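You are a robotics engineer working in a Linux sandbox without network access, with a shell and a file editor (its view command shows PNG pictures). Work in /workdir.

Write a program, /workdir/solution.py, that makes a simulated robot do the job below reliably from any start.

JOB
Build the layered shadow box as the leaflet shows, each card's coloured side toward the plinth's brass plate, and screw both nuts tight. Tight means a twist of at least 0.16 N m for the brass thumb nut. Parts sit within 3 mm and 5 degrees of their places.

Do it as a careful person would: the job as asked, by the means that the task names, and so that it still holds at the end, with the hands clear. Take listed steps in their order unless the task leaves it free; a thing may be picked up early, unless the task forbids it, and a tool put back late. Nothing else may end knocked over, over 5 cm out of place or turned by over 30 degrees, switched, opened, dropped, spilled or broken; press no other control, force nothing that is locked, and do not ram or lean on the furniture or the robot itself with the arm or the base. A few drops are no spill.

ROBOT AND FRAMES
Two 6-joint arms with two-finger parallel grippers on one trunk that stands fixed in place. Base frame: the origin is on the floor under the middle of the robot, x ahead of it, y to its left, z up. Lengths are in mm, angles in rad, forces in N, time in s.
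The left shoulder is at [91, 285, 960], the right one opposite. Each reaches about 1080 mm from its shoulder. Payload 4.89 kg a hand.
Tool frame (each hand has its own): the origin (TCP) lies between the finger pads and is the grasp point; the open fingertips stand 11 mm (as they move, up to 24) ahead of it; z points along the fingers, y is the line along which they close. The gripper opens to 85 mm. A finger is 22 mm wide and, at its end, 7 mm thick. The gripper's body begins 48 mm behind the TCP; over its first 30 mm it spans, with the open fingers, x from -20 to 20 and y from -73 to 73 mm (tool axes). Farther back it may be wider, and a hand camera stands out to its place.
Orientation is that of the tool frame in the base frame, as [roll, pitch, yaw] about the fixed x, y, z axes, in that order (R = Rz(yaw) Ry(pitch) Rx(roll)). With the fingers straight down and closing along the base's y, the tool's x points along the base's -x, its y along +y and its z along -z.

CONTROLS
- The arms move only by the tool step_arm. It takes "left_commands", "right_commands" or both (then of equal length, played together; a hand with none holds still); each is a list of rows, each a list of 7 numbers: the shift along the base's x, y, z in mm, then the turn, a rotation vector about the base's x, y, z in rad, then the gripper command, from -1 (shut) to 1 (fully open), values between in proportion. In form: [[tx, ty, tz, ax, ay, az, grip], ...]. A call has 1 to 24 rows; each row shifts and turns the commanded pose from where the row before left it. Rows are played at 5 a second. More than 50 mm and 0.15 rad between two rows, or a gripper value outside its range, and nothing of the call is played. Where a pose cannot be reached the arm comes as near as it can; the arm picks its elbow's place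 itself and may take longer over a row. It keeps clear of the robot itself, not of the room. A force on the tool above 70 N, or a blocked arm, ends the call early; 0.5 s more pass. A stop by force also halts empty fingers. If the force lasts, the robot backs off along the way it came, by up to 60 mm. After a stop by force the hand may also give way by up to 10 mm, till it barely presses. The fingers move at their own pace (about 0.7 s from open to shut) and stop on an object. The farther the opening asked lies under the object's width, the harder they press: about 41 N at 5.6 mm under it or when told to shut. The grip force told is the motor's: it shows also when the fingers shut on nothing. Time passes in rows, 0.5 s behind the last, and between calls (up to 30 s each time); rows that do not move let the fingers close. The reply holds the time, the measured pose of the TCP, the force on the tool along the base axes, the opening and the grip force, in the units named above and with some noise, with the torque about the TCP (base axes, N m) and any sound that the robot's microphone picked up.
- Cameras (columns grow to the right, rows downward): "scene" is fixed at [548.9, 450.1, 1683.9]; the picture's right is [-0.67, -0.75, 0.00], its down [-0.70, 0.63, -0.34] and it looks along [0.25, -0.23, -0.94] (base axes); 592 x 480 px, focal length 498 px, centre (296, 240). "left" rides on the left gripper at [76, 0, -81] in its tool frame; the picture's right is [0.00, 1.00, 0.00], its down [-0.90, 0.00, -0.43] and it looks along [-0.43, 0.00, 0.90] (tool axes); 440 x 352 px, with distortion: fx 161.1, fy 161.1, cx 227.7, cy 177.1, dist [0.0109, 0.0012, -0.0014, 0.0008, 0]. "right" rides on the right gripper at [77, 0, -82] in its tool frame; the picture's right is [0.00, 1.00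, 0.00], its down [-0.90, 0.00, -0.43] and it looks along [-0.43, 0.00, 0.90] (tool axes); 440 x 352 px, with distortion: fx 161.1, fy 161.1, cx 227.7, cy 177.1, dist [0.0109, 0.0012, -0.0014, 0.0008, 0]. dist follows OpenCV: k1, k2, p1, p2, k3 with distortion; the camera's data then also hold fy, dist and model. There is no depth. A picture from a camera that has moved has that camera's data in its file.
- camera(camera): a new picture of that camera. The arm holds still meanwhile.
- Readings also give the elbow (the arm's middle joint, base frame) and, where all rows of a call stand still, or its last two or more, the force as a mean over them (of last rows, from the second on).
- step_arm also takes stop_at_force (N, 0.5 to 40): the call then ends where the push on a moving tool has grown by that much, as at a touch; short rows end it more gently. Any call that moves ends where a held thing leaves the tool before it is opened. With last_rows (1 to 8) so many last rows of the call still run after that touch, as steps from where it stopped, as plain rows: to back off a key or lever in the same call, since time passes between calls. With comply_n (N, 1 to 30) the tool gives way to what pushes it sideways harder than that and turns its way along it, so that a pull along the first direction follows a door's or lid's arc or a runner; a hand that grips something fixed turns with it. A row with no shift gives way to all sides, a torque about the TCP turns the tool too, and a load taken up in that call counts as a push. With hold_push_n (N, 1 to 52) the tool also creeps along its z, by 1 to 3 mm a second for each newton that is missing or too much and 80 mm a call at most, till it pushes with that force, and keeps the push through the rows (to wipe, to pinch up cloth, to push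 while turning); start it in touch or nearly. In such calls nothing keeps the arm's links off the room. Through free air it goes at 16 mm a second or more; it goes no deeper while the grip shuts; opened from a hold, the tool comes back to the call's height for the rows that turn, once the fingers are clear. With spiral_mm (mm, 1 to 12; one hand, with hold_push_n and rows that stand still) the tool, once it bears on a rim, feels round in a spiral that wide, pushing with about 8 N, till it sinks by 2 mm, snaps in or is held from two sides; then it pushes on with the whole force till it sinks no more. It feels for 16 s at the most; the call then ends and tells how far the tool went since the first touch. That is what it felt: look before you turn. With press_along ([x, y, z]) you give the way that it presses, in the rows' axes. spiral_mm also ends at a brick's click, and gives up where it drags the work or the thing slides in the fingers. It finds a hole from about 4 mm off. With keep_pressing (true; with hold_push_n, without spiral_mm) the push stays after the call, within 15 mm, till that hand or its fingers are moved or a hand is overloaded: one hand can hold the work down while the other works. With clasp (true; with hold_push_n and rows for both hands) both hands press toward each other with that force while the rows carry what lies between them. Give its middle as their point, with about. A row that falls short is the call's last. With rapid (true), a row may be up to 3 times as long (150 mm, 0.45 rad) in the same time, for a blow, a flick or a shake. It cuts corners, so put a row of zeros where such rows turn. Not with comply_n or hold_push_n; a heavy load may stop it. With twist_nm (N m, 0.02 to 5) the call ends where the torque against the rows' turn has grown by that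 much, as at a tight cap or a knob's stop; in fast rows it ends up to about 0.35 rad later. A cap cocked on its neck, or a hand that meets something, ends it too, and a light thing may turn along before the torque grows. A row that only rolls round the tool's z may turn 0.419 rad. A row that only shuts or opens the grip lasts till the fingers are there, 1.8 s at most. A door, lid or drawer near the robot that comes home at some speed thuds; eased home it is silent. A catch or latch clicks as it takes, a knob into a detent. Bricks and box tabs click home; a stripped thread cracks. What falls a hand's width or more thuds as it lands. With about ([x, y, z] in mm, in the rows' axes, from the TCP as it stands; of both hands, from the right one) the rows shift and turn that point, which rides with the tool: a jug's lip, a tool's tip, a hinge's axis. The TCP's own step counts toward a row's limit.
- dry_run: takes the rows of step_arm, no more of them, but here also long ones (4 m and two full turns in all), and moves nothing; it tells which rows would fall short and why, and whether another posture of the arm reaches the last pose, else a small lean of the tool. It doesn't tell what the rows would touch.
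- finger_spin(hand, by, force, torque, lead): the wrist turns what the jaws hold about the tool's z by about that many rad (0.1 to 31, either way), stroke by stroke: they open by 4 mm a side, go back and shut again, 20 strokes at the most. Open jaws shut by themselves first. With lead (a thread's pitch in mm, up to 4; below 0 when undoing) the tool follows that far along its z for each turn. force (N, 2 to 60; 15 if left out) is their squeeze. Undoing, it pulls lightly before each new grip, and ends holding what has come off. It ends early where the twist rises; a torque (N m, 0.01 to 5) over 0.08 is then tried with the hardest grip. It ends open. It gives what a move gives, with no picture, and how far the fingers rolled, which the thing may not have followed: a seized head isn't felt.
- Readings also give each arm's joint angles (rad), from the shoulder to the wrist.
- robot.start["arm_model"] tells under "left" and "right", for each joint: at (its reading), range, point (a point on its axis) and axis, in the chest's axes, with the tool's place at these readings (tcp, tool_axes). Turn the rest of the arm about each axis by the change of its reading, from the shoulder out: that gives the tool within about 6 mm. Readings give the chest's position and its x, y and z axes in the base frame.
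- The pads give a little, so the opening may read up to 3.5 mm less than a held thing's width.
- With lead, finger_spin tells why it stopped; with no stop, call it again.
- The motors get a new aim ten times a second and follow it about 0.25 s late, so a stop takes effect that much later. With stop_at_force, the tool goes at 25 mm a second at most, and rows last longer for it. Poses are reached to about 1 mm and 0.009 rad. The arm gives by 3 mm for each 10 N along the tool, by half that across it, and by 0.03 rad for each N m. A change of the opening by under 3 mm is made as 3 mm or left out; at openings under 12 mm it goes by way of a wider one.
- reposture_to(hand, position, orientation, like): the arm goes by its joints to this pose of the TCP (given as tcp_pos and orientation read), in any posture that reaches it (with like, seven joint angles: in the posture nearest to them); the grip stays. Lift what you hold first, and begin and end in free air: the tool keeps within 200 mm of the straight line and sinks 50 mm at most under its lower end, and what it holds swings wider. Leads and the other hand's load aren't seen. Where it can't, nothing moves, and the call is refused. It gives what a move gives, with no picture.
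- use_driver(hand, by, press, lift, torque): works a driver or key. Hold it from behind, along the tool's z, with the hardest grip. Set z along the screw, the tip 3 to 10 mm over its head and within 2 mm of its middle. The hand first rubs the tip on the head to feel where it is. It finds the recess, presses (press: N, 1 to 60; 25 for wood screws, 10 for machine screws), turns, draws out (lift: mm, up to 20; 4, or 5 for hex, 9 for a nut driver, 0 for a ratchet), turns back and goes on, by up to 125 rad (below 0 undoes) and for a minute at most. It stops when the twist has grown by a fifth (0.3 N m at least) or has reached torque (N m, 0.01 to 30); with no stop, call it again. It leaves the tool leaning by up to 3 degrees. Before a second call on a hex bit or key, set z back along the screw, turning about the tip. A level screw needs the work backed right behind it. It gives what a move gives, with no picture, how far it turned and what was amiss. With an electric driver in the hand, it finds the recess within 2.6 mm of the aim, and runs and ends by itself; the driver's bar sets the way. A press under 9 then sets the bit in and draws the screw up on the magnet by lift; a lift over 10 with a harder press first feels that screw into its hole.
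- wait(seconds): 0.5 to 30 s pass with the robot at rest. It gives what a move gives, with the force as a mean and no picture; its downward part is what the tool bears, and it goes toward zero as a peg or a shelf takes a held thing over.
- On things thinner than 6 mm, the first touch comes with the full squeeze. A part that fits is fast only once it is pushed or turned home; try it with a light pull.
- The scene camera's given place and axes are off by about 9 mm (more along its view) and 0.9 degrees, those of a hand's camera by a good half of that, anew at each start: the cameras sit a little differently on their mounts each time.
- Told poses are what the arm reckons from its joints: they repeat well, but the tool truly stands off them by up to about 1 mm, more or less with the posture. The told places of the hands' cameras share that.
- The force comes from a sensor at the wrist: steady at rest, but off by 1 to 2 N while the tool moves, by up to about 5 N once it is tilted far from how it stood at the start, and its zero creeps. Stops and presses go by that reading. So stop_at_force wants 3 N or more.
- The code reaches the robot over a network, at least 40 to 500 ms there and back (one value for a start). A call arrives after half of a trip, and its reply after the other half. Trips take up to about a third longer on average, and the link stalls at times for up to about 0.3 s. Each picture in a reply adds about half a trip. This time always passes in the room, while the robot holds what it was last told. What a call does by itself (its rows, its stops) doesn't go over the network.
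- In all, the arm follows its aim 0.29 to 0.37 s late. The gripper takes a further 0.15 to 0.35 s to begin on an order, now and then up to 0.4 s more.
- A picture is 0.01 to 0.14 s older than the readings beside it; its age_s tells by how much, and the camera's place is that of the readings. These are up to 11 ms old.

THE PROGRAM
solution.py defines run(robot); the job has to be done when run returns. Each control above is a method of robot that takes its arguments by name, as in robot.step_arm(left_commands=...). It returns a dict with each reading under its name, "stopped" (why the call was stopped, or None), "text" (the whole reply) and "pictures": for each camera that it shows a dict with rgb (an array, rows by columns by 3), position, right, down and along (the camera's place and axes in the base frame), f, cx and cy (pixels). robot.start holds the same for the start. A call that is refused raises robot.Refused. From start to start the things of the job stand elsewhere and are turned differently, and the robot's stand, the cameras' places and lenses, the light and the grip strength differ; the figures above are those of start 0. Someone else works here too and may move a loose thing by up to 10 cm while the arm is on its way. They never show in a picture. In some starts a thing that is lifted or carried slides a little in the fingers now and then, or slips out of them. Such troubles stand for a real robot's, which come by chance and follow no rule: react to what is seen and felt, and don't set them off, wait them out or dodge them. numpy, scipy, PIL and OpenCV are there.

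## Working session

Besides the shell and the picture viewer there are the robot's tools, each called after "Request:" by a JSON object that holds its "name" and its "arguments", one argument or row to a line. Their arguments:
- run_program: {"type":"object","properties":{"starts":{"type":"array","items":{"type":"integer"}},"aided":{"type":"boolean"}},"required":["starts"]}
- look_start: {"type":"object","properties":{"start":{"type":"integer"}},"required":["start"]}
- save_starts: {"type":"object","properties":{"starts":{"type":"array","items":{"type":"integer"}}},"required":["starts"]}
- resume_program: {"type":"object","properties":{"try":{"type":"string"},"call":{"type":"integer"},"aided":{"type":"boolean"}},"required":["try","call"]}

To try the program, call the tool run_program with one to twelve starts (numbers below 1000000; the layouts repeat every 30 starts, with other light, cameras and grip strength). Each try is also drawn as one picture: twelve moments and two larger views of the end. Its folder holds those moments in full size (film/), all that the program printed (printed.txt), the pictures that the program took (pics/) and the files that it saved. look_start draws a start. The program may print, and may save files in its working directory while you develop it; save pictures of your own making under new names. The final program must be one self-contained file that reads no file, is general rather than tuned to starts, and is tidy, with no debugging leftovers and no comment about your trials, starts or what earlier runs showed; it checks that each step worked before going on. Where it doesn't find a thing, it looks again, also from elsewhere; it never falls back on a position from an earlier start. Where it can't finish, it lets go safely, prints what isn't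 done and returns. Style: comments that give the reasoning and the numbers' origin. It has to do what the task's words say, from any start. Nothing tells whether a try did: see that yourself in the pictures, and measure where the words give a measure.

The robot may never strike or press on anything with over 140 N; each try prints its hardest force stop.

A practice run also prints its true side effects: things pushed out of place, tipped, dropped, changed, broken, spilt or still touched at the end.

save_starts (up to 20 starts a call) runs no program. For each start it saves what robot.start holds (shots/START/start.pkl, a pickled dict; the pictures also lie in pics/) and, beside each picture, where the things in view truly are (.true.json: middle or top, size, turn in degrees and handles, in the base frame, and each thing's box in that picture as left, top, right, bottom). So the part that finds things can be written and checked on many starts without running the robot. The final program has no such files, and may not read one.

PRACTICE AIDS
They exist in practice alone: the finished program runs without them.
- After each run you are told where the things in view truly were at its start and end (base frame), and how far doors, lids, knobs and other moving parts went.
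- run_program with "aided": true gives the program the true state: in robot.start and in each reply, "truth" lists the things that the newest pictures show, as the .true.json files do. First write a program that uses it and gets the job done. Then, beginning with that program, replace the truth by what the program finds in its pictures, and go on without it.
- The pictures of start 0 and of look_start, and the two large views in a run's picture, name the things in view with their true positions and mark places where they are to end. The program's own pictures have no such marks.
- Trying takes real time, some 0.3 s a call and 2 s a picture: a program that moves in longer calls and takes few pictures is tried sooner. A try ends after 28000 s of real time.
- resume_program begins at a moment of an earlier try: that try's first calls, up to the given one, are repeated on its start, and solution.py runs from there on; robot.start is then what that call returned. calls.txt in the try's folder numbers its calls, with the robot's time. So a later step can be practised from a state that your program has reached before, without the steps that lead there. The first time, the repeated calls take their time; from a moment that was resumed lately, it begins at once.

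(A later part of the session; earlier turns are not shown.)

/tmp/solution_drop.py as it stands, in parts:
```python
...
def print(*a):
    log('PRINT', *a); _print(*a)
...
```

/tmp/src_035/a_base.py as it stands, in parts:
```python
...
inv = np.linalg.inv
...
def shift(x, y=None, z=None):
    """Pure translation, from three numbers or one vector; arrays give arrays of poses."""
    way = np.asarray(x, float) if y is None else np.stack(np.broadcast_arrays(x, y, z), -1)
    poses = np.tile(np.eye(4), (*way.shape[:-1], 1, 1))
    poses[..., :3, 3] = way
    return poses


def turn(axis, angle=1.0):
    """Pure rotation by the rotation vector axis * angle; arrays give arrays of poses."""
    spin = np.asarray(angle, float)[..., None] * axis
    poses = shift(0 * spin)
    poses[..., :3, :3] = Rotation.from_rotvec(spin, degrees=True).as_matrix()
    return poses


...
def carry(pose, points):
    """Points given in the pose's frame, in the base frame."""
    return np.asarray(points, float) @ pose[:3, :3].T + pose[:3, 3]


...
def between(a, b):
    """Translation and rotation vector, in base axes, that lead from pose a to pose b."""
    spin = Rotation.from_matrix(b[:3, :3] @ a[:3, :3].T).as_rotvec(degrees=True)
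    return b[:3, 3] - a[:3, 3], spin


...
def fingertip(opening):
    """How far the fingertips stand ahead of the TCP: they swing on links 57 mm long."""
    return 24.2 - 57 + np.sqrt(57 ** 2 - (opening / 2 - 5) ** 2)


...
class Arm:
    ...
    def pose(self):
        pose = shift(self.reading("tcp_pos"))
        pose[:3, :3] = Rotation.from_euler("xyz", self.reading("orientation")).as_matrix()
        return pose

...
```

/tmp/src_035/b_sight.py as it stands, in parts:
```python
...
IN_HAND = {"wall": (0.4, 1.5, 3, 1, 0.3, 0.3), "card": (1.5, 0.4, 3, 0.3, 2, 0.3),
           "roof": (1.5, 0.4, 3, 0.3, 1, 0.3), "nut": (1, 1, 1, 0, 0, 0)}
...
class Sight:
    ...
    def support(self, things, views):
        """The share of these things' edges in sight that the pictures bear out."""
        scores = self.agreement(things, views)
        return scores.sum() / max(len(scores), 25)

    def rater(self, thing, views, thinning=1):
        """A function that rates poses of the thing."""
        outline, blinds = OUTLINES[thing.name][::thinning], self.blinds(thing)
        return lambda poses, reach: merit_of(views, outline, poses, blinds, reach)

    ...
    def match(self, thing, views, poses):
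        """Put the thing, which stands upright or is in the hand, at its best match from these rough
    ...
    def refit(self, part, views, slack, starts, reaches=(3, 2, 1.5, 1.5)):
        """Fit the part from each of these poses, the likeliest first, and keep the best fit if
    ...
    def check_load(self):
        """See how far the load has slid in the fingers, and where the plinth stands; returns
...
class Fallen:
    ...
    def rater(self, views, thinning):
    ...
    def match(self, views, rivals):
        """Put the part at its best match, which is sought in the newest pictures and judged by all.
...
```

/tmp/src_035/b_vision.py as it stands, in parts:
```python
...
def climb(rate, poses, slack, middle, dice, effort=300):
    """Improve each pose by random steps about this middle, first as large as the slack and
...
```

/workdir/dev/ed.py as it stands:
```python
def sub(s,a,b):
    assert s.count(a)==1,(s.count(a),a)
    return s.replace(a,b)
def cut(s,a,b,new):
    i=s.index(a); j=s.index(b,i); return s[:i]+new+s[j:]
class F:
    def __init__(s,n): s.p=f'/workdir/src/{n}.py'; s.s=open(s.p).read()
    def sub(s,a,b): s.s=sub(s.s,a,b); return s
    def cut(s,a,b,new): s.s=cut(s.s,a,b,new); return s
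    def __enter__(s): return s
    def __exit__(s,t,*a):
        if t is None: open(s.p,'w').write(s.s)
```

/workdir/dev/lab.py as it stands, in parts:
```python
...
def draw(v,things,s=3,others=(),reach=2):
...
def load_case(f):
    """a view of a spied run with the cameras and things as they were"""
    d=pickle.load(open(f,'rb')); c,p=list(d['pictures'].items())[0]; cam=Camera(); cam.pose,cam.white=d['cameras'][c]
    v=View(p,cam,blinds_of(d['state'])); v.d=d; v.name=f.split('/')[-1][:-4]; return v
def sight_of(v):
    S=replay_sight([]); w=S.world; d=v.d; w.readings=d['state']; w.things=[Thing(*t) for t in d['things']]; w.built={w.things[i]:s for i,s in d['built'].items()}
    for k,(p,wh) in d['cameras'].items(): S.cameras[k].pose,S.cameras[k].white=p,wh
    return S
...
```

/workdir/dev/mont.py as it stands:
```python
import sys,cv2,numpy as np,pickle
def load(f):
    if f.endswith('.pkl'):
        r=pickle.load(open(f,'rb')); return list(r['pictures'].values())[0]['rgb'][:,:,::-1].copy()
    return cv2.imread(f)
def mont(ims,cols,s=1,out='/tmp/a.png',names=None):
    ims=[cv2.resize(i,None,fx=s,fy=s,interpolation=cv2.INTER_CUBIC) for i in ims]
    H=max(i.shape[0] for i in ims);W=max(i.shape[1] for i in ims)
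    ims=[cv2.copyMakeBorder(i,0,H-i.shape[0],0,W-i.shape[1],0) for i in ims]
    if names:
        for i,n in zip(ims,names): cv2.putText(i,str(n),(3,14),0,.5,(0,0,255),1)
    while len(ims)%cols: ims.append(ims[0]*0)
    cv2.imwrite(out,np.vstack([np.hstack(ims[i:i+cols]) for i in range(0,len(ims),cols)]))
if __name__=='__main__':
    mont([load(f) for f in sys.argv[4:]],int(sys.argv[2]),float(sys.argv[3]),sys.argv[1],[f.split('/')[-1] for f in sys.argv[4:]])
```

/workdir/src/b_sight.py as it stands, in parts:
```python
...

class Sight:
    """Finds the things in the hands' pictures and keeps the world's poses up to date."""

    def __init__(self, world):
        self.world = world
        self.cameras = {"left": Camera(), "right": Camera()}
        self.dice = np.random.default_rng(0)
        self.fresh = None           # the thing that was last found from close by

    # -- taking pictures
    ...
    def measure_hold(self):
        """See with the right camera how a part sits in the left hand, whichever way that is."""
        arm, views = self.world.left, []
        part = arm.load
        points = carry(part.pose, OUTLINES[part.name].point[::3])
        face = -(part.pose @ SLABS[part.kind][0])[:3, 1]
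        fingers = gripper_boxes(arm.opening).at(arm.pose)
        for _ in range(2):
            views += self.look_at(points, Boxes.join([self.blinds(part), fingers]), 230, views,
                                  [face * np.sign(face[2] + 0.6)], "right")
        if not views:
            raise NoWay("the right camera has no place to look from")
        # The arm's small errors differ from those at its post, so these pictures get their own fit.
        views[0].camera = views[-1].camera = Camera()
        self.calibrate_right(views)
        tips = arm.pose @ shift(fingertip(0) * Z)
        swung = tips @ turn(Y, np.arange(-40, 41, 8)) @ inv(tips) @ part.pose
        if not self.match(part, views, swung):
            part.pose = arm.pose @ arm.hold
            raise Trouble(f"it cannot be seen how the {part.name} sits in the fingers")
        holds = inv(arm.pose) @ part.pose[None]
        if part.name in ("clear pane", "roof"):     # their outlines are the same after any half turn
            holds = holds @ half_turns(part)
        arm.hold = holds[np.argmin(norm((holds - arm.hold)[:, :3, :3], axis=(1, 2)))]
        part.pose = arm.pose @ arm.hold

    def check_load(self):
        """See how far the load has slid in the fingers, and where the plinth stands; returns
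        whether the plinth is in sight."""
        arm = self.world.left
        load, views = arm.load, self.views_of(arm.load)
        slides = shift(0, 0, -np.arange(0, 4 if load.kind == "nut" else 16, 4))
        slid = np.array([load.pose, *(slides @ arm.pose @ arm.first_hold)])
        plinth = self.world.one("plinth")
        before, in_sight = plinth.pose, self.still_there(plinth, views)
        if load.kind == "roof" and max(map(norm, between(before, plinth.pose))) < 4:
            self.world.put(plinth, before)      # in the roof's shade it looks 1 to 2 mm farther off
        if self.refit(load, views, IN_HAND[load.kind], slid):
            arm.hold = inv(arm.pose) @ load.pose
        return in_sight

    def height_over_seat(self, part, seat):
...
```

```bash
cd /workdir; export OMP_NUM_THREADS=1 OPENBLAS_NUM_THREADS=1
python - <<'E'
exec(open('/workdir/dev/ed.py').read())
with F('b_sight') as f:
    f.sub('''        tips = arm.pose @ shift(fingertip(0) * Z)
        swung = tips @ turn(Y, np.arange(-40, 41, 8)) @ inv(tips) @ part.pose
        if not self.match(part, views, swung):
''','''        if not self.match(part, views, swung(arm.pose, part.pose)):
''')
    f.sub('''class Sight:
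''','''def swung(tool, pose):
    """The poses of a slab that has swung in its plane about the fingertips."""
    tips = tool @ shift(fingertip(0) * Z)
    return tips @ turn(Y, np.arange(-40, 41, 8)) @ inv(tips) @ pose


class Sight:
''')
    f.sub('''        if self.refit(load, views, IN_HAND[load.kind], slid):
            arm.hold = inv(arm.pose) @ load.pose
        return in_sight
''','''        found = self.refit(load, views, IN_HAND[load.kind], slid)
        if not found and load.kind == "card":       # one that has slid down to its rim can swing, too
            poses = np.concatenate([swung(arm.pose, shift(-6 * Z) @ pose) for pose in slid[1:]])
            poses = climb(self.rater(load, views), poses, np.array([6, 0, 6, 0, 6, 0]), load.middle, self.dice)
            found = self.refit(load, views, IN_HAND["card"], poses[:2])
        if found:
            arm.hold = inv(arm.pose) @ load.pose
        return in_sight
''')
E
grep -n "swung" src/*.py
cat > /tmp/d3.py <<'E'
exec(open('/workdir/dev/lab.py').read())
np.set_printoptions(precision=1,suppress=True,linewidth=200)
for n in (39,41,43,45):
    vs=[load_case(glob.glob(f'/workdir/runs/035_start440/{k:03d}_*.pkl')[0]) for k in (n,n+1)]
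    v=vs[0]; S=sight_of(v); w=S.world
    part=w.things[v.d['load']]; arm=w.left; arm.load=part; arm.hold=arm.first_hold=v.d['hold']; p0=part.pose.copy()
    S.views_of=lambda p:vs
    tips = arm.pose @ shift(fingertip(0) * Z)
    t=time.time(); ok=S.check_load()
    print(n,ok,round(S.support([part],vs),2),'moved',carry(part.pose,(0,0,94))-carry(p0,(0,0,94)),'spin',between(p0,part.pose)[1],'tips in card',carry(inv(part.pose),tips[:3,3]),carry(inv(p0),tips[:3,3]),'tool z',arm.pose[:3,2],round(time.time()-t,1))
    if n==39: cv2.imwrite('/tmp/v.png',draw(v,[part],2,[t for t in w.things if t is not part]))
E
python /tmp/d3.py
```

```text
src/b_sight.py:51:def swung(tool, pose):
src/b_sight.py:52:    """The poses of a slab that has swung in its plane about the fingertips."""
src/b_sight.py:615:        if not self.match(part, views, swung(arm.pose, part.pose)):
src/b_sight.py:637:            poses = np.concatenate([swung(arm.pose, shift(-6 * Z) @ pose) for pose in slid[1:]])
39 True 0.55 moved [ -0.2   1.9 -21.2] spin [ 6.1 -0.   0. ] tips in card [ -3.9   0.2 100.8] [-5.1  0.  80. ] tool z [-0.   0.3 -0.9] 2.3
41 True 0.53 moved [ -0.4   1.9 -20.6] spin [ 8.  -0.1  0.1] tips in card [ -4.    0.5 100.1] [-5.1  0.  80. ] tool z [ 0.   0.3 -0.9] 2.3
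43 True 0.53 moved [ -0.1   1.9 -20.7] spin [ 9.7 -0.   0.1] tips in card [ -4.2   0.2 100.1] [-5.1  0.  80. ] tool z [ 0.   0.3 -0.9] 2.4
45 True 0.58 moved [ -0.2   2.2 -20.2] spin [12.  -0.1  0.1] tips in card [-4.2  0.2 99.4] [-5.1  0.  80. ] tool z [ 0.   0.3 -0.9] 2.4
```

View /tmp/v.png

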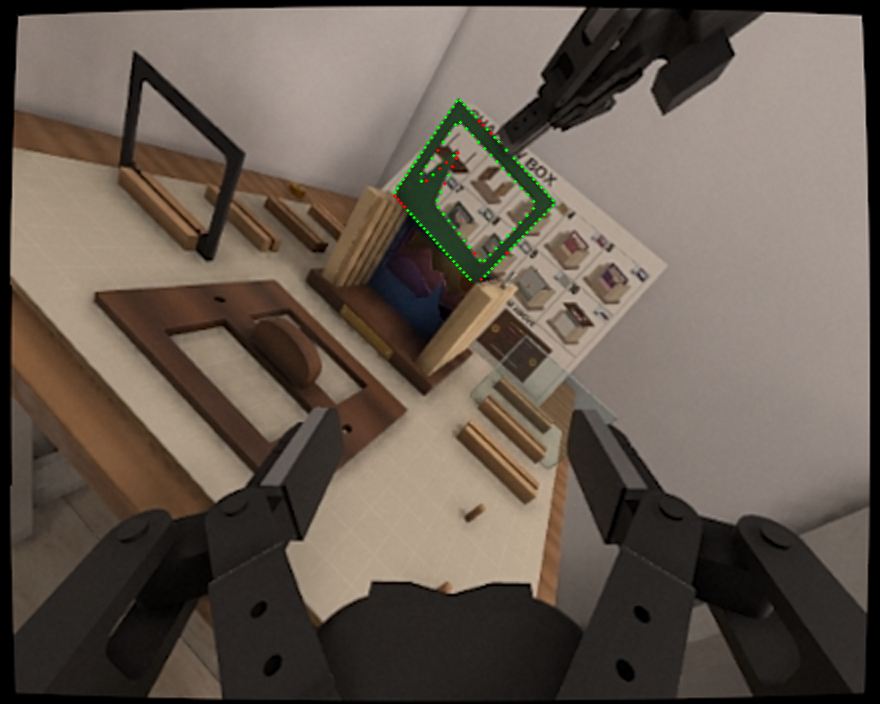

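```bash
cd /workdir; export OMP_NUM_THREADS=1 OPENBLAS_NUM_THREADS=1; (cd /tmp; timeout 300 python /workdir/dev/mock.py 0 9 2>&1 | tail -4); cat dev/build.sh; dev/build.sh; python -m pyflakes solution.py 2>&1 | head; awk 'length>116' solution.py | wc -l; wc solution.py; grep -n "open(\|pickle\|truth\|import" solution.py; sed -n 1,60p solution.py
```

```text
== start 0 |   !! t=86.3 wall expected [855. 188. 769.] is |   !! t=86.3 wall expected [855. 322. 769.] is   at nut [670. 255. 749.] 0 10   at nut [670. 255. 749.] 0 11 | OK | sim 715.6 calls 206 cpu 31.2
== start 9   at plinth [870. 305. 749.] 0 1 |   !! t=99.2 plinth expected [870. 305. 749.] is |   !! t=99.2 wall expected [870. 238. 769.] is |   !! t=99.2 wall expected [870. 372. 769.] is   at nut [720. 305. 749.] 0 10   at nut [720. 305. 749.] 0 11 | OK | sim 712.0 calls 210 cpu 24.9
#!/bin/bash
# dev/build.sh [extra files]: writes solution.py
cd /workdir; cat src/a_base.py src/b_vision.py src/b_sight.py src/c_job.py "$@" > solution.py; python -m py_compile solution.py && wc -l solution.py
2797 solution.py
python3.13: No module named pyflakes
0
  2797  18012 145395 solution.py
12:import collections
13:import contextlib
14:import copy
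15:import itertools
16:import operator
18:import cv2
19:import numpy as np
20:from scipy.optimize import linear_sum_assignment
21:from scipy.sparse.csgraph import dijkstra
22:from scipy.spatial.transform import Rotation
"""Build the layered shadow box and screw its two thumb nuts tight.

The left arm does the work, because the right one cannot reach the plinth. The right hand
serves as a second camera that sees a carried card from the front. It also holds a part that
has been picked up after a fall, so that the left hand can take it by its top again.

All things are found by matching their outlines to the hand cameras' pictures. Each is looked
at again before it is taken, over its place, and after it is let go.

Lengths are in mm and angles in degrees. A pose is a 4x4 matrix in the base frame.
"""
import collections
import contextlib
import copy
import itertools
import operator

import cv2
import numpy as np
from scipy.optimize import linear_sum_assignment
from scipy.sparse.csgraph import dijkstra
from scipy.spatial.transform import Rotation


class Trouble(Exception):
    """A step did not go as planned and may be tried again."""


class Slipped(Trouble):
    """The carried part has left the fingers."""


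class NoWay(Trouble):
    """The arm cannot get there without touching something."""


class GiveUp(Exception):
    """The job cannot be finished."""


# ------------------------------------------------------------------------------- geometry

X, Y, Z = np.eye(3)
DOWN = np.diag([-1.0, 1.0, -1.0, 1.0])     # fingers straight down, camera toward the robot
norm = np.linalg.norm
inv = np.linalg.inv
first = operator.itemgetter(0)             # options are tuples that begin with their merit


def shift(x, y=None, z=None):
    """Pure translation, from three numbers or one vector; arrays give arrays of poses."""
    way = np.asarray(x, float) if y is None else np.stack(np.broadcast_arrays(x, y, z), -1)
    poses = np.tile(np.eye(4), (*way.shape[:-1], 1, 1))
    poses[..., :3, 3] = way
    return poses


def turn(axis, angle=1.0):
    """Pure rotation by the rotation vector axis * angle; arrays give arrays of poses."""
    spin = np.asarray(angle, float)[..., None] * axis
```

```bash
cd /workdir; cat src/a_base.py src/b_vision.py src/b_sight.py src/c_job.py | diff - solution.py && echo same; rm -rf /tmp/src_036; cp -r src /tmp/src_036; ls runs | tail -3
```

```text
same
035_start435
035_start440
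035_start443
```

Request:
{"name": "run_program", "arguments": {
  "starts": [450,453,456,459,462,465,468,471,474,477]
}}

```text
start 450: the program ran to its end; ended at 1184 s after 423 calls; force stops 0; side effects: none; picture: runs/036_start450/film.png
truly, at the start (base frame, mm): weighted plinth middle [855.0, 255.0, 820.0], turned -90.0 degrees; grooved side wall middle [719.0, 73.0, 799.0], turned 180.0 degrees; grooved side wall middle [659.0, 73.0, 799.0], turned 0.0 degrees; yellow sky card middle [790.0, 437.0, 799.0], turned -90.0 degrees; pink mountain card middle [795.0, 73.0, 799.0], turned -90.0 degrees; purple hill card middle [930.0, 437.0, 799.0], turned -90.0 degrees; blue sail card middle [930.0, 73.0, 799.0], turned -90.0 degrees; green tree card middle [860.0, 437.0, 799.0], turned -90.0 degrees; black grass card middle [720.0, 437.0, 799.0], turned -90.0 degrees; clear pane middle [862.0, 73.0, 799.0], turned -90.0 degrees; crested roof middle [694.0, 255.0, 768.0], turned -90.0 degrees; brass thumb nut middle [635.0, 558.0, 747.0], turned 175.0 degrees; brass thumb nut middle [822.0, 420.0, 756.0], turned 10.0 degrees
truly, at the end (base frame, mm): weighted plinth middle [855.0, 255.0, 820.0], turned -90.0 degrees; grooved side wall middle [855.0, 188.0, 819.0], turned 90.0 degrees; grooved side wall middle [855.0, 322.0, 819.0], turned -90.0 degrees; yellow sky card middle [897.0, 255.0, 819.0], turned -90.0 degrees; pink mountain card middle [883.0, 256.0, 819.0], turned -90.0 degrees; blue sail card middle [855.0, 255.0, 819.0], turned -90.0 degrees; green tree card middle [841.0, 256.0, 819.0], turned -90.0 degrees; black grass card middle [827.0, 256.0, 819.0], turned -90.0 degrees; clear pane middle [813.0, 255.0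, 819.0], turned -90.0 degrees; crested roof middle [855.0, 255.0, 889.0], turned -89.0 degrees; brass thumb nut middle [855.0, 325.0, 885.0], turned 25.0 degrees; brass thumb nut middle [823.0, 366.0, 756.0], turned 11.0 degrees
Trying again, because the nut is not where it was.
Trying again, because the fingers closed to 0.0 mm on the nut.
Stopped, because a nut lies where the fingers cannot get at it. Not fitted: nut.

start 453: the program ran to its end; ended at 1085 s after 383 calls; force stops 0; side effects: none; picture: runs/036_start453/film.png
truly, at the start (base frame, mm): weighted plinth middle [855.0, 255.0, 820.0], turned -90.0 degrees; grooved side wall middle [719.0, 73.0, 799.0], turned 180.0 degrees; grooved side wall middle [659.0, 73.0, 799.0], turned 0.0 degrees; yellow sky card middle [790.0, 437.0, 799.0], turned -90.0 degrees; pink mountain card middle [795.0, 73.0, 799.0], turned -90.0 degrees; purple hill card middle [930.0, 437.0, 799.0], turned -90.0 degrees; blue sail card middle [930.0, 73.0, 799.0], turned -90.0 degrees; green tree card middle [860.0, 437.0, 799.0], turned -90.0 degrees; black grass card middle [720.0, 437.0, 799.0], turned -90.0 degrees; clear pane middle [862.0, 73.0, 799.0], turned -90.0 degrees; crested roof middle [694.0, 255.0, 768.0], turned -90.0 degrees; brass thumb nut middle [601.0, 322.0, 749.0], turned 92.0 degrees; brass thumb nut middle [655.0, 559.0, 747.0], turned -111.0 degrees
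truly, at the end (base frame, mm): weighted plinth middle [855.0, 255.0, 820.0], turned -90.0 degrees; grooved side wall middle [855.0, 189.0, 819.0], turned 91.0 degrees; grooved side wall middle [854.0, 322.0, 819.0], turned -90.0 degrees; yellow sky card middle [897.0, 256.0, 819.0], turned -90.0 degrees; pink mountain card middle [883.0, 255.0, 819.0], turned -90.0 degrees; purple hill card middle [869.0, 256.0, 819.0], turned -90.0 degrees; blue sail card middle [854.0, 255.0, 819.0], turned -90.0 degrees; green tree card middle [841.0, 256.0, 819.0], turned -90.0 degrees; black grass card middle [827.0, 256.0, 819.0], turned -90.0 degrees; clear pane middle [813.0, 256.0, 819.0], turned -89.0 degrees; crested roof middle [855.0, 255.0, 889.0], turned -90.0 degrees; brass thumb nut middle [856.0, 185.0, 885.0], turned -60.0 degrees; brass thumb nut middle [855.0, 325.0, 885.0], turned 107.0 degrees
Looking for it, because the nut slipped out of the fingers.
The shadow box is built and both nuts are tight.

start 456: the program ran to its end; ended at 1034 s after 361 calls; force stops 0; side effects: none; picture: runs/036_start456/film.png
truly, at the start (base frame, mm): weighted plinth middle [855.0, 255.0, 820.0], turned -90.0 degrees; grooved side wall middle [719.0, 73.0, 799.0], turned 180.0 degrees; grooved side wall middle [659.0, 73.0, 799.0], turned 0.0 degrees; yellow sky card middle [790.0, 437.0, 799.0], turned -90.0 degrees; pink mountain card middle [795.0, 73.0, 799.0], turned -90.0 degrees; purple hill card middle [930.0, 437.0, 799.0], turned -90.0 degrees; blue sail card middle [930.0, 73.0, 799.0], turned -90.0 degrees; green tree card middle [860.0, 437.0, 799.0], turned -90.0 degrees; black grass card middle [720.0, 437.0, 799.0],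 turned -90.0 degrees; clear pane middle [862.0, 73.0, 799.0], turned -90.0 degrees; crested roof middle [694.0, 255.0, 768.0], turned -90.0 degrees; brass thumb nut middle [1017.0, 530.0, 747.0], turned 109.0 degrees; brass thumb nut middle [902.0, 475.0, 756.0], turned -3.0 degrees; cream project board middle [790.0, 255.0, 754.0], turned -90.0 degrees
truly, at the end (base frame, mm): weighted plinth middle [855.0, 255.0, 820.0], turned -90.0 degrees; grooved side wall middle [855.0, 189.0, 819.0], turned 90.0 degrees; grooved side wall middle [855.0, 322.0, 819.0], turned -90.0 degrees; yellow sky card middle [897.0, 255.0, 819.0], turned -90.0 degrees; pink mountain card middle [883.0, 255.0, 819.0], turned -90.0 degrees; purple hill card middle [869.0, 256.0, 819.0], turned -90.0 degrees; blue sail card middle [856.0, 255.0, 819.0], turned -90.0 degrees; green tree card middle [841.0, 255.0, 819.0], turned -90.0 degrees; black grass card middle [827.0, 255.0, 819.0], turned -90.0 degrees; clear pane middle [814.0, 255.0, 819.0], turned -90.0 degrees; crested roof middle [855.0, 255.0, 889.0], turned -89.0 degrees; brass thumb nut middle [855.0, 185.0, 885.0], turned 78.0 degrees; brass thumb nut middle [855.0, 325.0, 885.0], turned 59.0 degrees
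The shadow box is built and both nuts are tight.

start 459: the program ran to its end; ended at 986 s after 370 calls; force stops 0; side effects: none; picture: runs/036_start459/film.png
truly, at the start (base frame, mm): weighted plinth middle [905.0, 305.0, 820.0], turned -90.0 degrees; grooved side wall middle [769.0, 123.0, 799.0], turned 180.0 degrees; grooved side wall middle [709.0, 123.0, 799.0], turned 0.0 degrees; yellow sky card middle [840.0, 487.0, 799.0], turned -90.0 degrees; pink mountain card middle [845.0, 123.0, 799.0], turned -90.0 degrees; purple hill card middle [980.0, 487.0, 799.0], turned -90.0 degrees; blue sail card middle [980.0, 123.0, 799.0], turned -90.0 degrees; green tree card middle [910.0, 487.0, 799.0], turned -90.0 degrees; black grass card middle [770.0, 487.0, 799.0], turned -90.0 degrees; clear pane middle [912.0, 123.0, 799.0], turned -90.0 degrees; crested roof middle [744.0, 305.0, 768.0], turned -90.0 degrees; brass thumb nut middle [948.0, 514.0, 756.0], turned 10.0 degrees; brass thumb nut middle [727.0, 516.0, 756.0], turned 81.0 degrees
truly, at the end (base frame, mm): weighted plinth middle [873.0, 305.0, 820.0], turned -89.0 degrees; grooved side wall middle [874.0, 238.0, 819.0], turned 92.0 degrees; grooved side wall middle [872.0, 372.0, 819.0], turned -89.0 degrees; yellow sky card middle [915.0, 306.0, 819.0], turned -89.0 degrees; pink mountain card middle [900.0, 306.0, 819.0], turned -89.0 degrees; purple hill card middle [886.0, 305.0, 819.0], turned -89.0 degrees; blue sail card middle [873.0, 306.0, 819.0], turned -89.0 degrees; green tree card middle [859.0, 305.0, 819.0], turned -89.0 degrees; black grass card middle [845.0, 305.0, 819.0], turned -89.0 degrees; clear pane middle [831.0, 304.0, 819.0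], turned -89.0 degrees; crested roof middle [873.0, 306.0, 889.0], turned -89.0 degrees; brass thumb nut middle [874.0, 235.0, 885.0], turned -7.0 degrees; brass thumb nut middle [872.0, 375.0, 885.0], turned 177.0 degrees
The shadow box is built and both nuts are tight.

start 462: the program ran to its end; ended at 864 s after 317 calls; force stops 0; side effects: none; picture: runs/036_start462/film.png
truly, at the start (base frame, mm): weighted plinth middle [855.0, 255.0, 820.0], turned -90.0 degrees; grooved side wall middle [719.0, 73.0, 799.0], turned 180.0 degrees; grooved side wall middle [659.0, 73.0, 799.0], turned 0.0 degrees; yellow sky card middle [790.0, 437.0, 799.0], turned -90.0 degrees; pink mountain card middle [795.0, 73.0, 799.0], turned -90.0 degrees; purple hill card middle [930.0, 437.0, 799.0], turned -90.0 degrees; blue sail card middle [930.0, 73.0, 799.0], turned -90.0 degrees; green tree card middle [860.0, 437.0, 799.0], turned -90.0 degrees; black grass card middle [720.0, 437.0, 799.0], turned -90.0 degrees; clear pane middle [862.0, 73.0, 799.0], turned -90.0 degrees; crested roof middle [694.0, 255.0, 768.0], turned -90.0 degrees; brass thumb nut middle [646.0, 381.0, 756.0], turned 149.0 degrees; brass thumb nut middle [748.0, 401.0, 756.0], turned 88.0 degrees
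truly, at the end (base frame, mm): weighted plinth middle [856.0, 255.0, 820.0], turned -90.0 degrees; grooved side wall middle [855.0, 188.0, 819.0], turned 90.0 degrees; grooved side wall middle [855.0, 322.0, 819.0], turned -90.0 degrees; yellow sky card middle [897.0, 255.0, 819.0], turned -90.0 degrees; pink mountain card middle [883.0, 256.0, 819.0], turned -90.0 degrees; purple hill card middle [869.0, 255.0, 819.0], turned -90.0 degrees; blue sail card middle [856.0, 255.0, 819.0], turned -90.0 degrees; green tree card middle [841.0, 255.0, 819.0], turned -90.0 degrees; black grass card middle [827.0, 255.0, 819.0], turned -90.0 degrees; clear pane middle [812.0, 254.0, 819.0], turned -90.0 degrees; crested roof middle [855.0, 256.0, 889.0], turned -90.0 degrees; brass thumb nut middle [855.0, 325.0, 885.0], turned 114.0 degrees; brass thumb nut middle [856.0, 185.0, 885.0], turned 68.0 degrees
The shadow box is built and both nuts are tight.

start 465: the program ran to its end; ended at 1060 s after 365 calls; force stops 0; side effects: none; picture: runs/036_start465/film.png
truly, at the start (base frame, mm): weighted plinth middle [855.0, 255.0, 820.0], turned -90.0 degrees; grooved side wall middle [719.0, 73.0, 799.0], turned -180.0 degrees; grooved side wall middle [659.0, 73.0, 799.0], turned 0.0 degrees; yellow sky card middle [790.0, 437.0, 799.0], turned -90.0 degrees; pink mountain card middle [795.0, 73.0, 799.0], turned -90.0 degrees; purple hill card middle [930.0, 437.0, 799.0], turned -90.0 degrees; blue sail card middle [930.0, 73.0, 799.0], turned -90.0 degrees; green tree card middle [860.0, 437.0, 799.0], turned -90.0 degrees; black grass card middle [720.0, 437.0, 799.0], turned -90.0 degrees; clear pane middle [862.0, 73.0, 799.0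], turned -90.0 degrees; crested roof middle [694.0, 255.0, 768.0], turned -90.0 degrees; brass thumb nut middle [793.0, 558.0, 747.0], turned 72.0 degrees; brass thumb nut middle [601.0, 79.0, 749.0], turned 168.0 degrees; cream project board middle [790.0, 255.0, 754.0], turned -90.0 degrees
truly, at the end (base frame, mm): weighted plinth middle [855.0, 256.0, 820.0], turned -90.0 degrees; grooved side wall middle [855.0, 189.0, 819.0], turned 90.0 degrees; grooved side wall middle [854.0, 323.0, 819.0], turned -90.0 degrees; yellow sky card middle [896.0, 256.0, 819.0], turned -90.0 degrees; pink mountain card middle [882.0, 255.0, 819.0], turned -90.0 degrees; purple hill card middle [868.0, 257.0, 819.0], turned -90.0 degrees; blue sail card middle [854.0, 256.0, 819.0], turned -90.0 degrees; green tree card middle [841.0, 256.0, 819.0], turned -90.0 degrees; black grass card middle [827.0, 256.0, 819.0], turned -90.0 degrees; clear pane middle [812.0, 256.0, 819.0], turned -90.0 degrees; crested roof middle [854.0, 256.0, 889.0], turned -90.0 degrees; brass thumb nut middle [855.0, 186.0, 885.0], turned -69.0 degrees; brass thumb nut middle [854.0, 326.0, 885.0], turned 125.0 degrees
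Trying again, because the purple card is not where it was.
The shadow box is built and both nuts are tight.

start 468: the program ran to its end; ended at 1068 s after 406 calls; force stops 0; side effects: none; picture: runs/036_start468/film.png
truly, at the start (base frame, mm): weighted plinth middle [870.0, 242.0, 820.0], turned -176.0 degrees; grooved side wall middle [719.0, 73.0, 799.0], turned 180.0 degrees; grooved side wall middle [659.0, 73.0, 799.0], turned 0.0 degrees; yellow sky card middle [790.0, 437.0, 799.0], turned -90.0 degrees; pink mountain card middle [795.0, 73.0, 799.0], turned -90.0 degrees; purple hill card middle [930.0, 437.0, 799.0], turned -90.0 degrees; blue sail card middle [930.0, 73.0, 799.0], turned -90.0 degrees; green tree card middle [860.0, 437.0, 799.0], turned -90.0 degrees; black grass card middle [720.0, 437.0, 799.0], turned -90.0 degrees; clear pane middle [862.0, 73.0, 799.0], turned -90.0 degrees; crested roof middle [694.0, 255.0, 768.0], turned -90.0 degrees; brass thumb nut middle [626.0, 524.0, 752.0], turned 1.0 degrees; brass thumb nut middle [678.0, 480.0, 756.0], turned -142.0 degrees
truly, at the end (base frame, mm): weighted plinth middle [864.0, 257.0, 820.0], turned -91.0 degrees; grooved side wall middle [865.0, 324.0, 819.0], turned -91.0 degrees; grooved side wall middle [863.0, 190.0, 819.0], turned 89.0 degrees; yellow sky card middle [906.0, 256.0, 819.0], turned -91.0 degrees; pink mountain card middle [892.0, 256.0, 819.0], turned -91.0 degrees; purple hill card middle [878.0, 256.0, 819.0], turned -91.0 degrees; blue sail card middle [864.0, 256.0, 819.0], turned -91.0 degrees; green tree card middle [850.0, 257.0, 819.0], turned -91.0 degrees; black grass card middle [836.0, 257.0, 819.0], turned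 -91.0 degrees; clear pane middle [822.0, 257.0, 819.0], turned -91.0 degrees; crested roof middle [864.0, 256.0, 889.0], turned 89.0 degrees; brass thumb nut middle [865.0, 327.0, 885.0], turned -69.0 degrees; brass thumb nut middle [862.0, 187.0, 885.0], turned -108.0 degrees
The shadow box is built and both nuts are tight.

start 471: the program ran to its end; ended at 1046 s after 345 calls; force stops 0; side effects: none; picture: runs/036_start471/film.png
truly, at the start (base frame, mm): weighted plinth middle [855.0, 255.0, 820.0], turned -90.0 degrees; grooved side wall middle [719.0, 73.0, 799.0], turned 180.0 degrees; grooved side wall middle [659.0, 73.0, 799.0], turned 0.0 degrees; yellow sky card middle [790.0, 437.0, 799.0], turned -90.0 degrees; pink mountain card middle [795.0, 73.0, 799.0], turned -90.0 degrees; purple hill card middle [930.0, 437.0, 799.0], turned -90.0 degrees; blue sail card middle [930.0, 73.0, 799.0], turned -90.0 degrees; green tree card middle [860.0, 437.0, 799.0], turned -90.0 degrees; black grass card middle [720.0, 437.0, 799.0], turned -90.0 degrees; clear pane middle [862.0, 73.0, 799.0], turned -90.0 degrees; crested roof middle [694.0, 255.0, 768.0], turned -90.0 degrees; brass thumb nut middle [957.0, 411.0, 756.0], turned 178.0 degrees; brass thumb nut middle [690.0, 378.0, 756.0], turned -4.0 degrees
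truly, at the end (base frame, mm): weighted plinth middle [852.0, 258.0, 820.0], turned -92.0 degrees; grooved side wall middle [849.0, 190.0, 819.0], turned 88.0 degrees; grooved side wall middle [855.0, 324.0, 819.0], turned -93.0 degrees; yellow sky card middle [894.0, 255.0, 819.0], turned -93.0 degrees; pink mountain card middle [880.0, 256.0, 819.0], turned -93.0 degrees; purple hill card middle [866.0, 257.0, 819.0], turned -93.0 degrees; blue sail card middle [852.0, 257.0, 819.0], turned -93.0 degrees; green tree card middle [838.0, 258.0, 819.0], turned -93.0 degrees; black grass card middle [824.0, 259.0, 819.0], turned -93.0 degrees; clear pane middle [810.0, 259.0, 819.0], turned -93.0 degrees; crested roof middle [852.0, 258.0, 889.0], turned -93.0 degrees; brass thumb nut middle [849.0, 188.0, 885.0], turned 157.0 degrees; brass thumb nut middle [855.0, 328.0, 885.0], turned -35.0 degrees
The shadow box is built and both nuts are tight.

start 474: the program ran to its end; ended at 1008 s after 353 calls; force stops 0; side effects: none; picture: runs/036_start474/film.png
truly, at the start (base frame, mm): weighted plinth middle [855.0, 255.0, 820.0], turned -90.0 degrees; grooved side wall middle [719.0, 73.0, 799.0], turned 180.0 degrees; grooved side wall middle [659.0, 73.0, 799.0], turned 0.0 degrees; yellow sky card middle [790.0, 437.0, 799.0], turned -90.0 degrees; pink mountain card middle [795.0, 73.0, 799.0], turned -90.0 degrees; purple hill card middle [930.0, 437.0, 799.0], turned -90.0 degrees; blue sail card middle [930.0, 73.0, 799.0], turned -90.0 degrees; green tree card middle [860.0, 437.0, 799.0], turned -90.0 degrees; black grass card middle [720.0, 437.0, 799.0], turned -90.0 degrees; clear pane middle [862.0, 73.0, 799.0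], turned -90.0 degrees; crested roof middle [694.0, 255.0, 768.0], turned -90.0 degrees; brass thumb nut middle [601.0, 449.0, 749.0], turned 77.0 degrees; brass thumb nut middle [790.0, 552.0, 747.0], turned 84.0 degrees
truly, at the end (base frame, mm): weighted plinth middle [855.0, 255.0, 820.0], turned -90.0 degrees; grooved side wall middle [856.0, 188.0, 819.0], turned 90.0 degrees; grooved side wall middle [855.0, 322.0, 819.0], turned -89.0 degrees; yellow sky card middle [897.0, 256.0, 819.0], turned -90.0 degrees; pink mountain card middle [883.0, 255.0, 819.0], turned -89.0 degrees; purple hill card middle [869.0, 255.0, 819.0], turned -90.0 degrees; blue sail card middle [856.0, 254.0, 819.0], turned -90.0 degrees; green tree card middle [842.0, 254.0, 819.0], turned -90.0 degrees; black grass card middle [827.0, 255.0, 819.0], turned -90.0 degrees; clear pane middle [814.0, 254.0, 819.0], turned -90.0 degrees; crested roof middle [856.0, 255.0, 889.0], turned -89.0 degrees; brass thumb nut middle [855.0, 325.0, 885.0], turned -85.0 degrees; brass thumb nut middle [856.0, 185.0, 885.0], turned 62.0 degrees
Trying again, because the green card is not where it was.
The shadow box is built and both nuts are tight.

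start 477: the program ran to its end; ended at 988 s after 363 calls; force stops 0; side effects: none; picture: runs/036_start477/film.png
truly, at the start (base frame, mm): weighted plinth middle [905.0, 305.0, 820.0], turned -90.0 degrees; grooved side wall middle [769.0, 123.0, 799.0], turned 180.0 degrees; grooved side wall middle [709.0, 123.0, 799.0], turned 0.0 degrees; yellow sky card middle [840.0, 487.0, 799.0], turned -90.0 degrees; pink mountain card middle [845.0, 123.0, 799.0], turned -90.0 degrees; purple hill card middle [980.0, 487.0, 799.0], turned -90.0 degrees; blue sail card middle [980.0, 123.0, 799.0], turned -90.0 degrees; green tree card middle [910.0, 487.0, 799.0], turned -90.0 degrees; black grass card middle [770.0, 487.0, 799.0], turned -90.0 degrees; clear pane middle [912.0, 123.0, 799.0], turned -90.0 degrees; crested roof middle [744.0, 305.0, 768.0], turned -90.0 degrees; brass thumb nut middle [707.0, 458.0, 756.0], turned 79.0 degrees; brass thumb nut middle [652.0, 556.0, 751.0], turned -126.0 degrees
truly, at the end (base frame, mm): weighted plinth middle [874.0, 304.0, 820.0], turned -88.0 degrees; grooved side wall middle [877.0, 237.0, 819.0], turned 92.0 degrees; grooved side wall middle [871.0, 371.0, 819.0], turned -88.0 degrees; yellow sky card middle [915.0, 305.0, 819.0], turned -88.0 degrees; pink mountain card middle [902.0, 305.0, 819.0], turned -88.0 degrees; purple hill card middle [888.0, 305.0, 819.0], turned -88.0 degrees; blue sail card middle [874.0, 304.0, 819.0], turned -88.0 degrees; green tree card middle [859.0, 303.0, 819.0], turned -88.0 degrees; black grass card middle [846.0, 303.0, 819.0], turned -88.0 degrees; clear pane middle [832.0, 302.0, 819.0], turned -88.0 degrees; crested roof middle [873.0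, 304.0, 889.0], turned -88.0 degrees; brass thumb nut middle [871.0, 374.0, 885.0], turned -110.0 degrees; brass thumb nut middle [876.0, 234.0, 885.0], turned 23.0 degrees
Trying again, because the roof is not where it was.
The shadow box is built and both nuts are tight.
```

View /workdir/runs/036_start450/film.png

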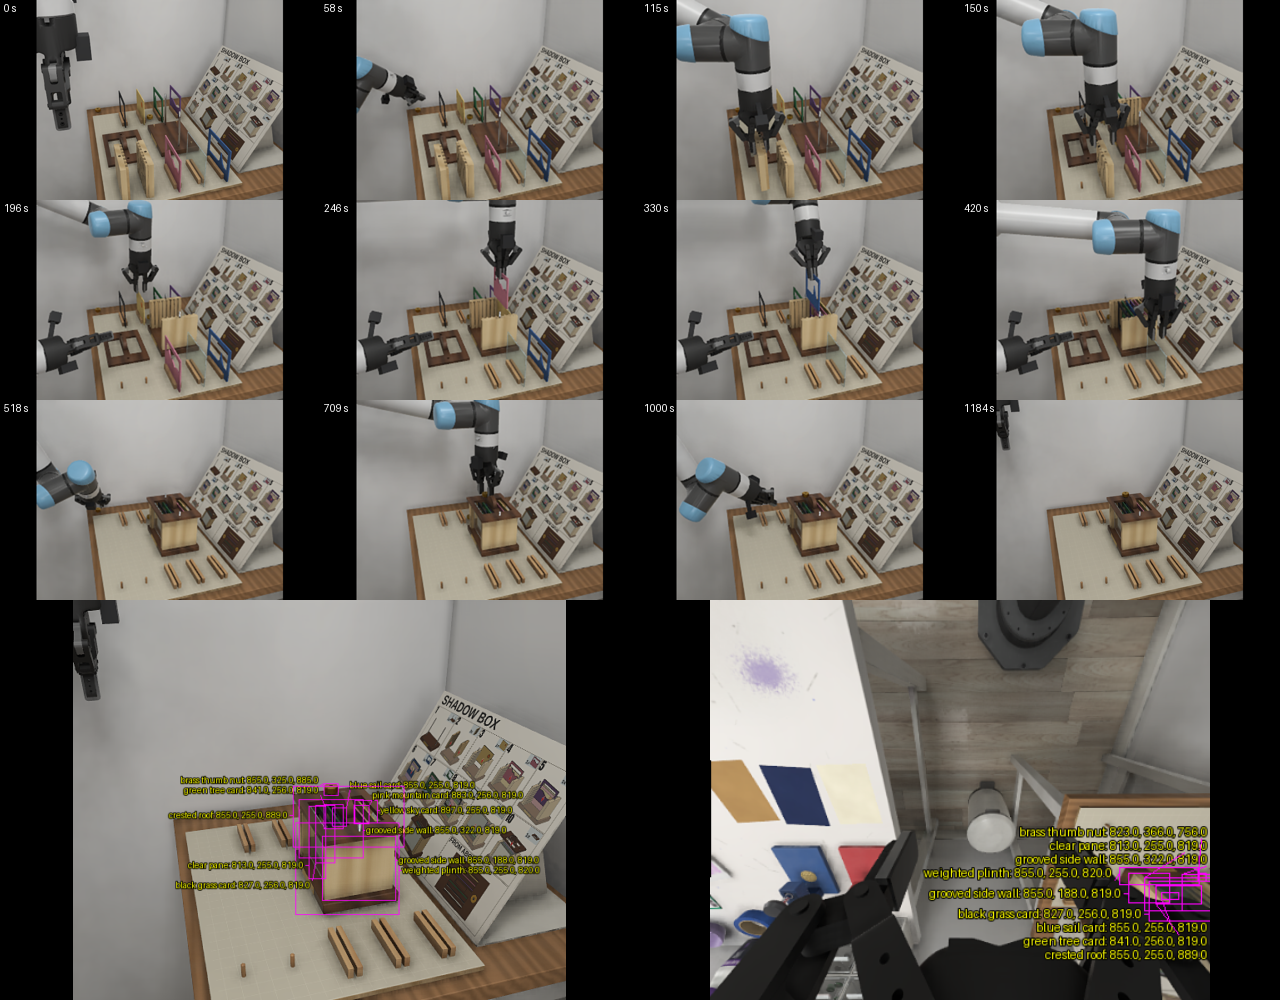

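```bash
cd /workdir/runs/036_start450; ls; ls pics | wc -l; ls pics | tail -30 | tr '\n' ' '; tail -75 calls.txt | cut -c1-170
```

```text
calls.txt
film
film.png
pics
printed.txt
solution.py
186
411_left.json 411_left.png 413_left.json 413_left.png 416_left.json 416_left.png 426_left.json 426_left.png 429_left.json 429_left.png 431_left.json 431_left.png 433_left.json 433_left.png 442_left.json 442_left.png 444_left.json 444_left.png 446_left.json 446_left.png 450_left.json 450_left.png 460_left.json 460_left.png 462_left.json 462_left.png 464_left.json 464_left.png 466_left.json 466_left.png 349 948.3 s step_arm
350 950.6 s step_arm
351 950.7 s camera
352 955.7 s step_arm
353 955.8 s camera
354 958.7 s step_arm
355 958.8 s camera
356 961.3 s step_arm
357 961.4 s camera
358 981.1 s step_arm
359 983.0 s step_arm
360 984.1 s step_arm
361 985.2 s step_arm
362 986.8 s step_arm
363 990.8 s step_arm
364 992.3 s step_arm
365 994.6 s step_arm
366 994.7 s camera
367 999.7 s step_arm
368 999.8 s camera
369 1003.4 s step_arm
370 1003.5 s camera
371 1014.9 s step_arm
372 1017.8 s step_arm
373 1017.9 s camera
374 1034.0 s step_arm
375 1035.1 s step_arm
376 1036.2 s step_arm
377 1037.3 s step_arm
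378 1038.5 s step_arm
379 1040.0 s step_arm
380 1044.2 s step_arm
381 1045.7 s step_arm
382 1047.8 s step_arm
383 1047.9 s camera
384 1052.9 s step_arm
385 1053.0 s camera
386 1056.6 s step_arm
387 1056.6 s camera
388 1060.0 s step_arm
389 1060.1 s camera
390 1082.8 s step_arm
391 1085.7 s step_arm
392 1086.8 s step_arm
393 1088.0 s step_arm
394 1089.5 s step_arm
395 1093.6 s step_arm
396 1095.1 s step_arm
397 1097.5 s step_arm
398 1097.6 s camera
399 1102.6 s step_arm
400 1102.6 s camera
401 1106.0 s step_arm
402 1106.0 s camera
403 1117.3 s step_arm
404 1120.2 s step_arm
405 1120.3 s camera
406 1137.5 s step_arm
407 1138.7 s step_arm
408 1139.8 s step_arm
409 1140.9 s step_arm
410 1142.0 s step_arm
411 1143.3 s step_arm
412 1147.2 s step_arm
413 1148.8 s step_arm
414 1151.0 s step_arm
415 1151.0 s camera
416 1156.0 s step_arm
417 1156.1 s camera
418 1159.8 s step_arm
419 1159.9 s camera
420 1163.3 s step_arm
421 1163.4 s camera
422 1179.0 s step_arm
423 1183.8 s step_arm
```

```bash
cd /workdir/runs/036_start450; cat /tmp/m.py; python - <<'E'
import glob,json,numpy as np
fs=sorted(glob.glob('pics/*.json'))
for f in fs:
    d=json.load(open(f))
    if f==fs[0]: print(d.keys())
    p=d.get('position'); 
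    if 'left' in f and int(f[5:8])>230: print(f[5:8],np.round(p).astype(int),np.round(d['along'],1),end=' | ')
E
echo; grep -n -v "step_arm\|camera" calls.txt
```

```text
import sys,glob,pickle,cv2,numpy as np
ims=[]
for a in sys.argv[2:]:
    run,n=a.split(':')
    for k in n.split(','):
        f=glob.glob(f'/workdir/runs/{run}/{int(k):03d}_*.pkl')[0]; d=pickle.load(open(f,'rb')); im=list(d['pictures'].values())[0]['rgb'][...,::-1].copy()
        cv2.putText(im,f'{run[-3:]}:{k}',(4,14),0,.5,(0,255,255),1); ims.append(im)
c=int(sys.argv[1])
while len(ims)%c: ims.append(0*ims[0])
cv2.imwrite('/tmp/v.png',np.vstack([np.hstack(ims[i:i+c]) for i in range(0,len(ims),c)]))
dict_keys(['position', 'right', 'down', 'along', 'f', 'cx', 'cy', 'fy', 'dist', 'model', 'age_s'])
235 [ 826  297 1091] [-0.  -0.1 -1. ] | 248 [ 827  297 1038] [-0.  -0.1 -1. ] | 251 [862 151 969] [-0.  -0.4 -0.9] | 261 [ 813  332 1070] [-0.  -0.4 -0.9] | 275 [ 813  332 1013] [-0.  -0.4 -0.9] | 278 [693 333 919] [-0.  -0.4 -0.9] | 290 [ 854  332 1026] [-0.  -0.4 -0.9] | 305 [ 855  332 1027] [-0.  -0.4 -0.9] | 308 [626 526 903] [ 0.1  0.3 -0.9] | 324 [638 272 896] [-0.1  0.1 -1. ] | 326 [671 173 875] [-0.3  0.7 -0.6] | 328 [590 256 887] [ 0.4 -0.  -0.9] | 337 [ 777  326 1007] [ 0.4  0.  -0.9] | 357 [682 388 804] [ 0.9  0.2 -0.4] | 362 [752 378 875] [ 0.6  0.5 -0.6] | 364 [846 379 936] [-0.4  0.4 -0.8] | 366 [682 389 805] [ 0.9  0.2 -0.4] | 378 [752 379 875] [ 0.6  0.5 -0.6] | 380 [846 378 935] [-0.4  0.4 -0.8] | 382 [723 308 840] [ 0.5  0.7 -0.5] | 385 [752 407 875] [ 0.2 -0.6 -0.8] | 393 [709 414 873] [ 0.4 -0.6 -0.6] | 395 [678 315 841] [ 0.7  0.6 -0.3] | 397 [731 314 910] [ 0.6  0.5 -0.6] | 399 [863 342 936] [ 0.   0.4 -0.9] | 408 [707 411 876] [ 0.4 -0.6 -0.7] | 411 [679 312 840] [ 0.7  0.7 -0.3] | 413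 [723 308 840] [ 0.5  0.7 -0.5] | 416 [752 407 875] [ 0.2 -0.6 -0.8] | 426 [708 413 875] [ 0.4 -0.6 -0.7] | 429 [679 313 840] [ 0.7  0.6 -0.3] | 431 [723 309 841] [ 0.5  0.7 -0.5] | 433 [864 342 936] [-0.5  0.4 -0.8] | 442 [709 414 875] [ 0.4 -0.6 -0.7] | 444 [676 315 839] [ 0.7  0.6 -0.3] | 446 [723 309 841] [ 0.5  0.7 -0.5] | 450 [753 407 877] [ 0.2 -0.6 -0.8] | 460 [707 412 875] [ 0.4 -0.6 -0.7] | 462 [678 312 839] [ 0.7  0.6 -0.3] | 464 [723 308 841] [ 0.5  0.7 -0.5] | 466 [864 342 936] [-0.5  0.4 -0.8] | 
310:310 648.0 s finger_spin
311:311 709.1 s finger_spin
312:312 769.3 s finger_spin
313:313 851.9 s finger_spin
314:314 864.1 s finger_spin
```

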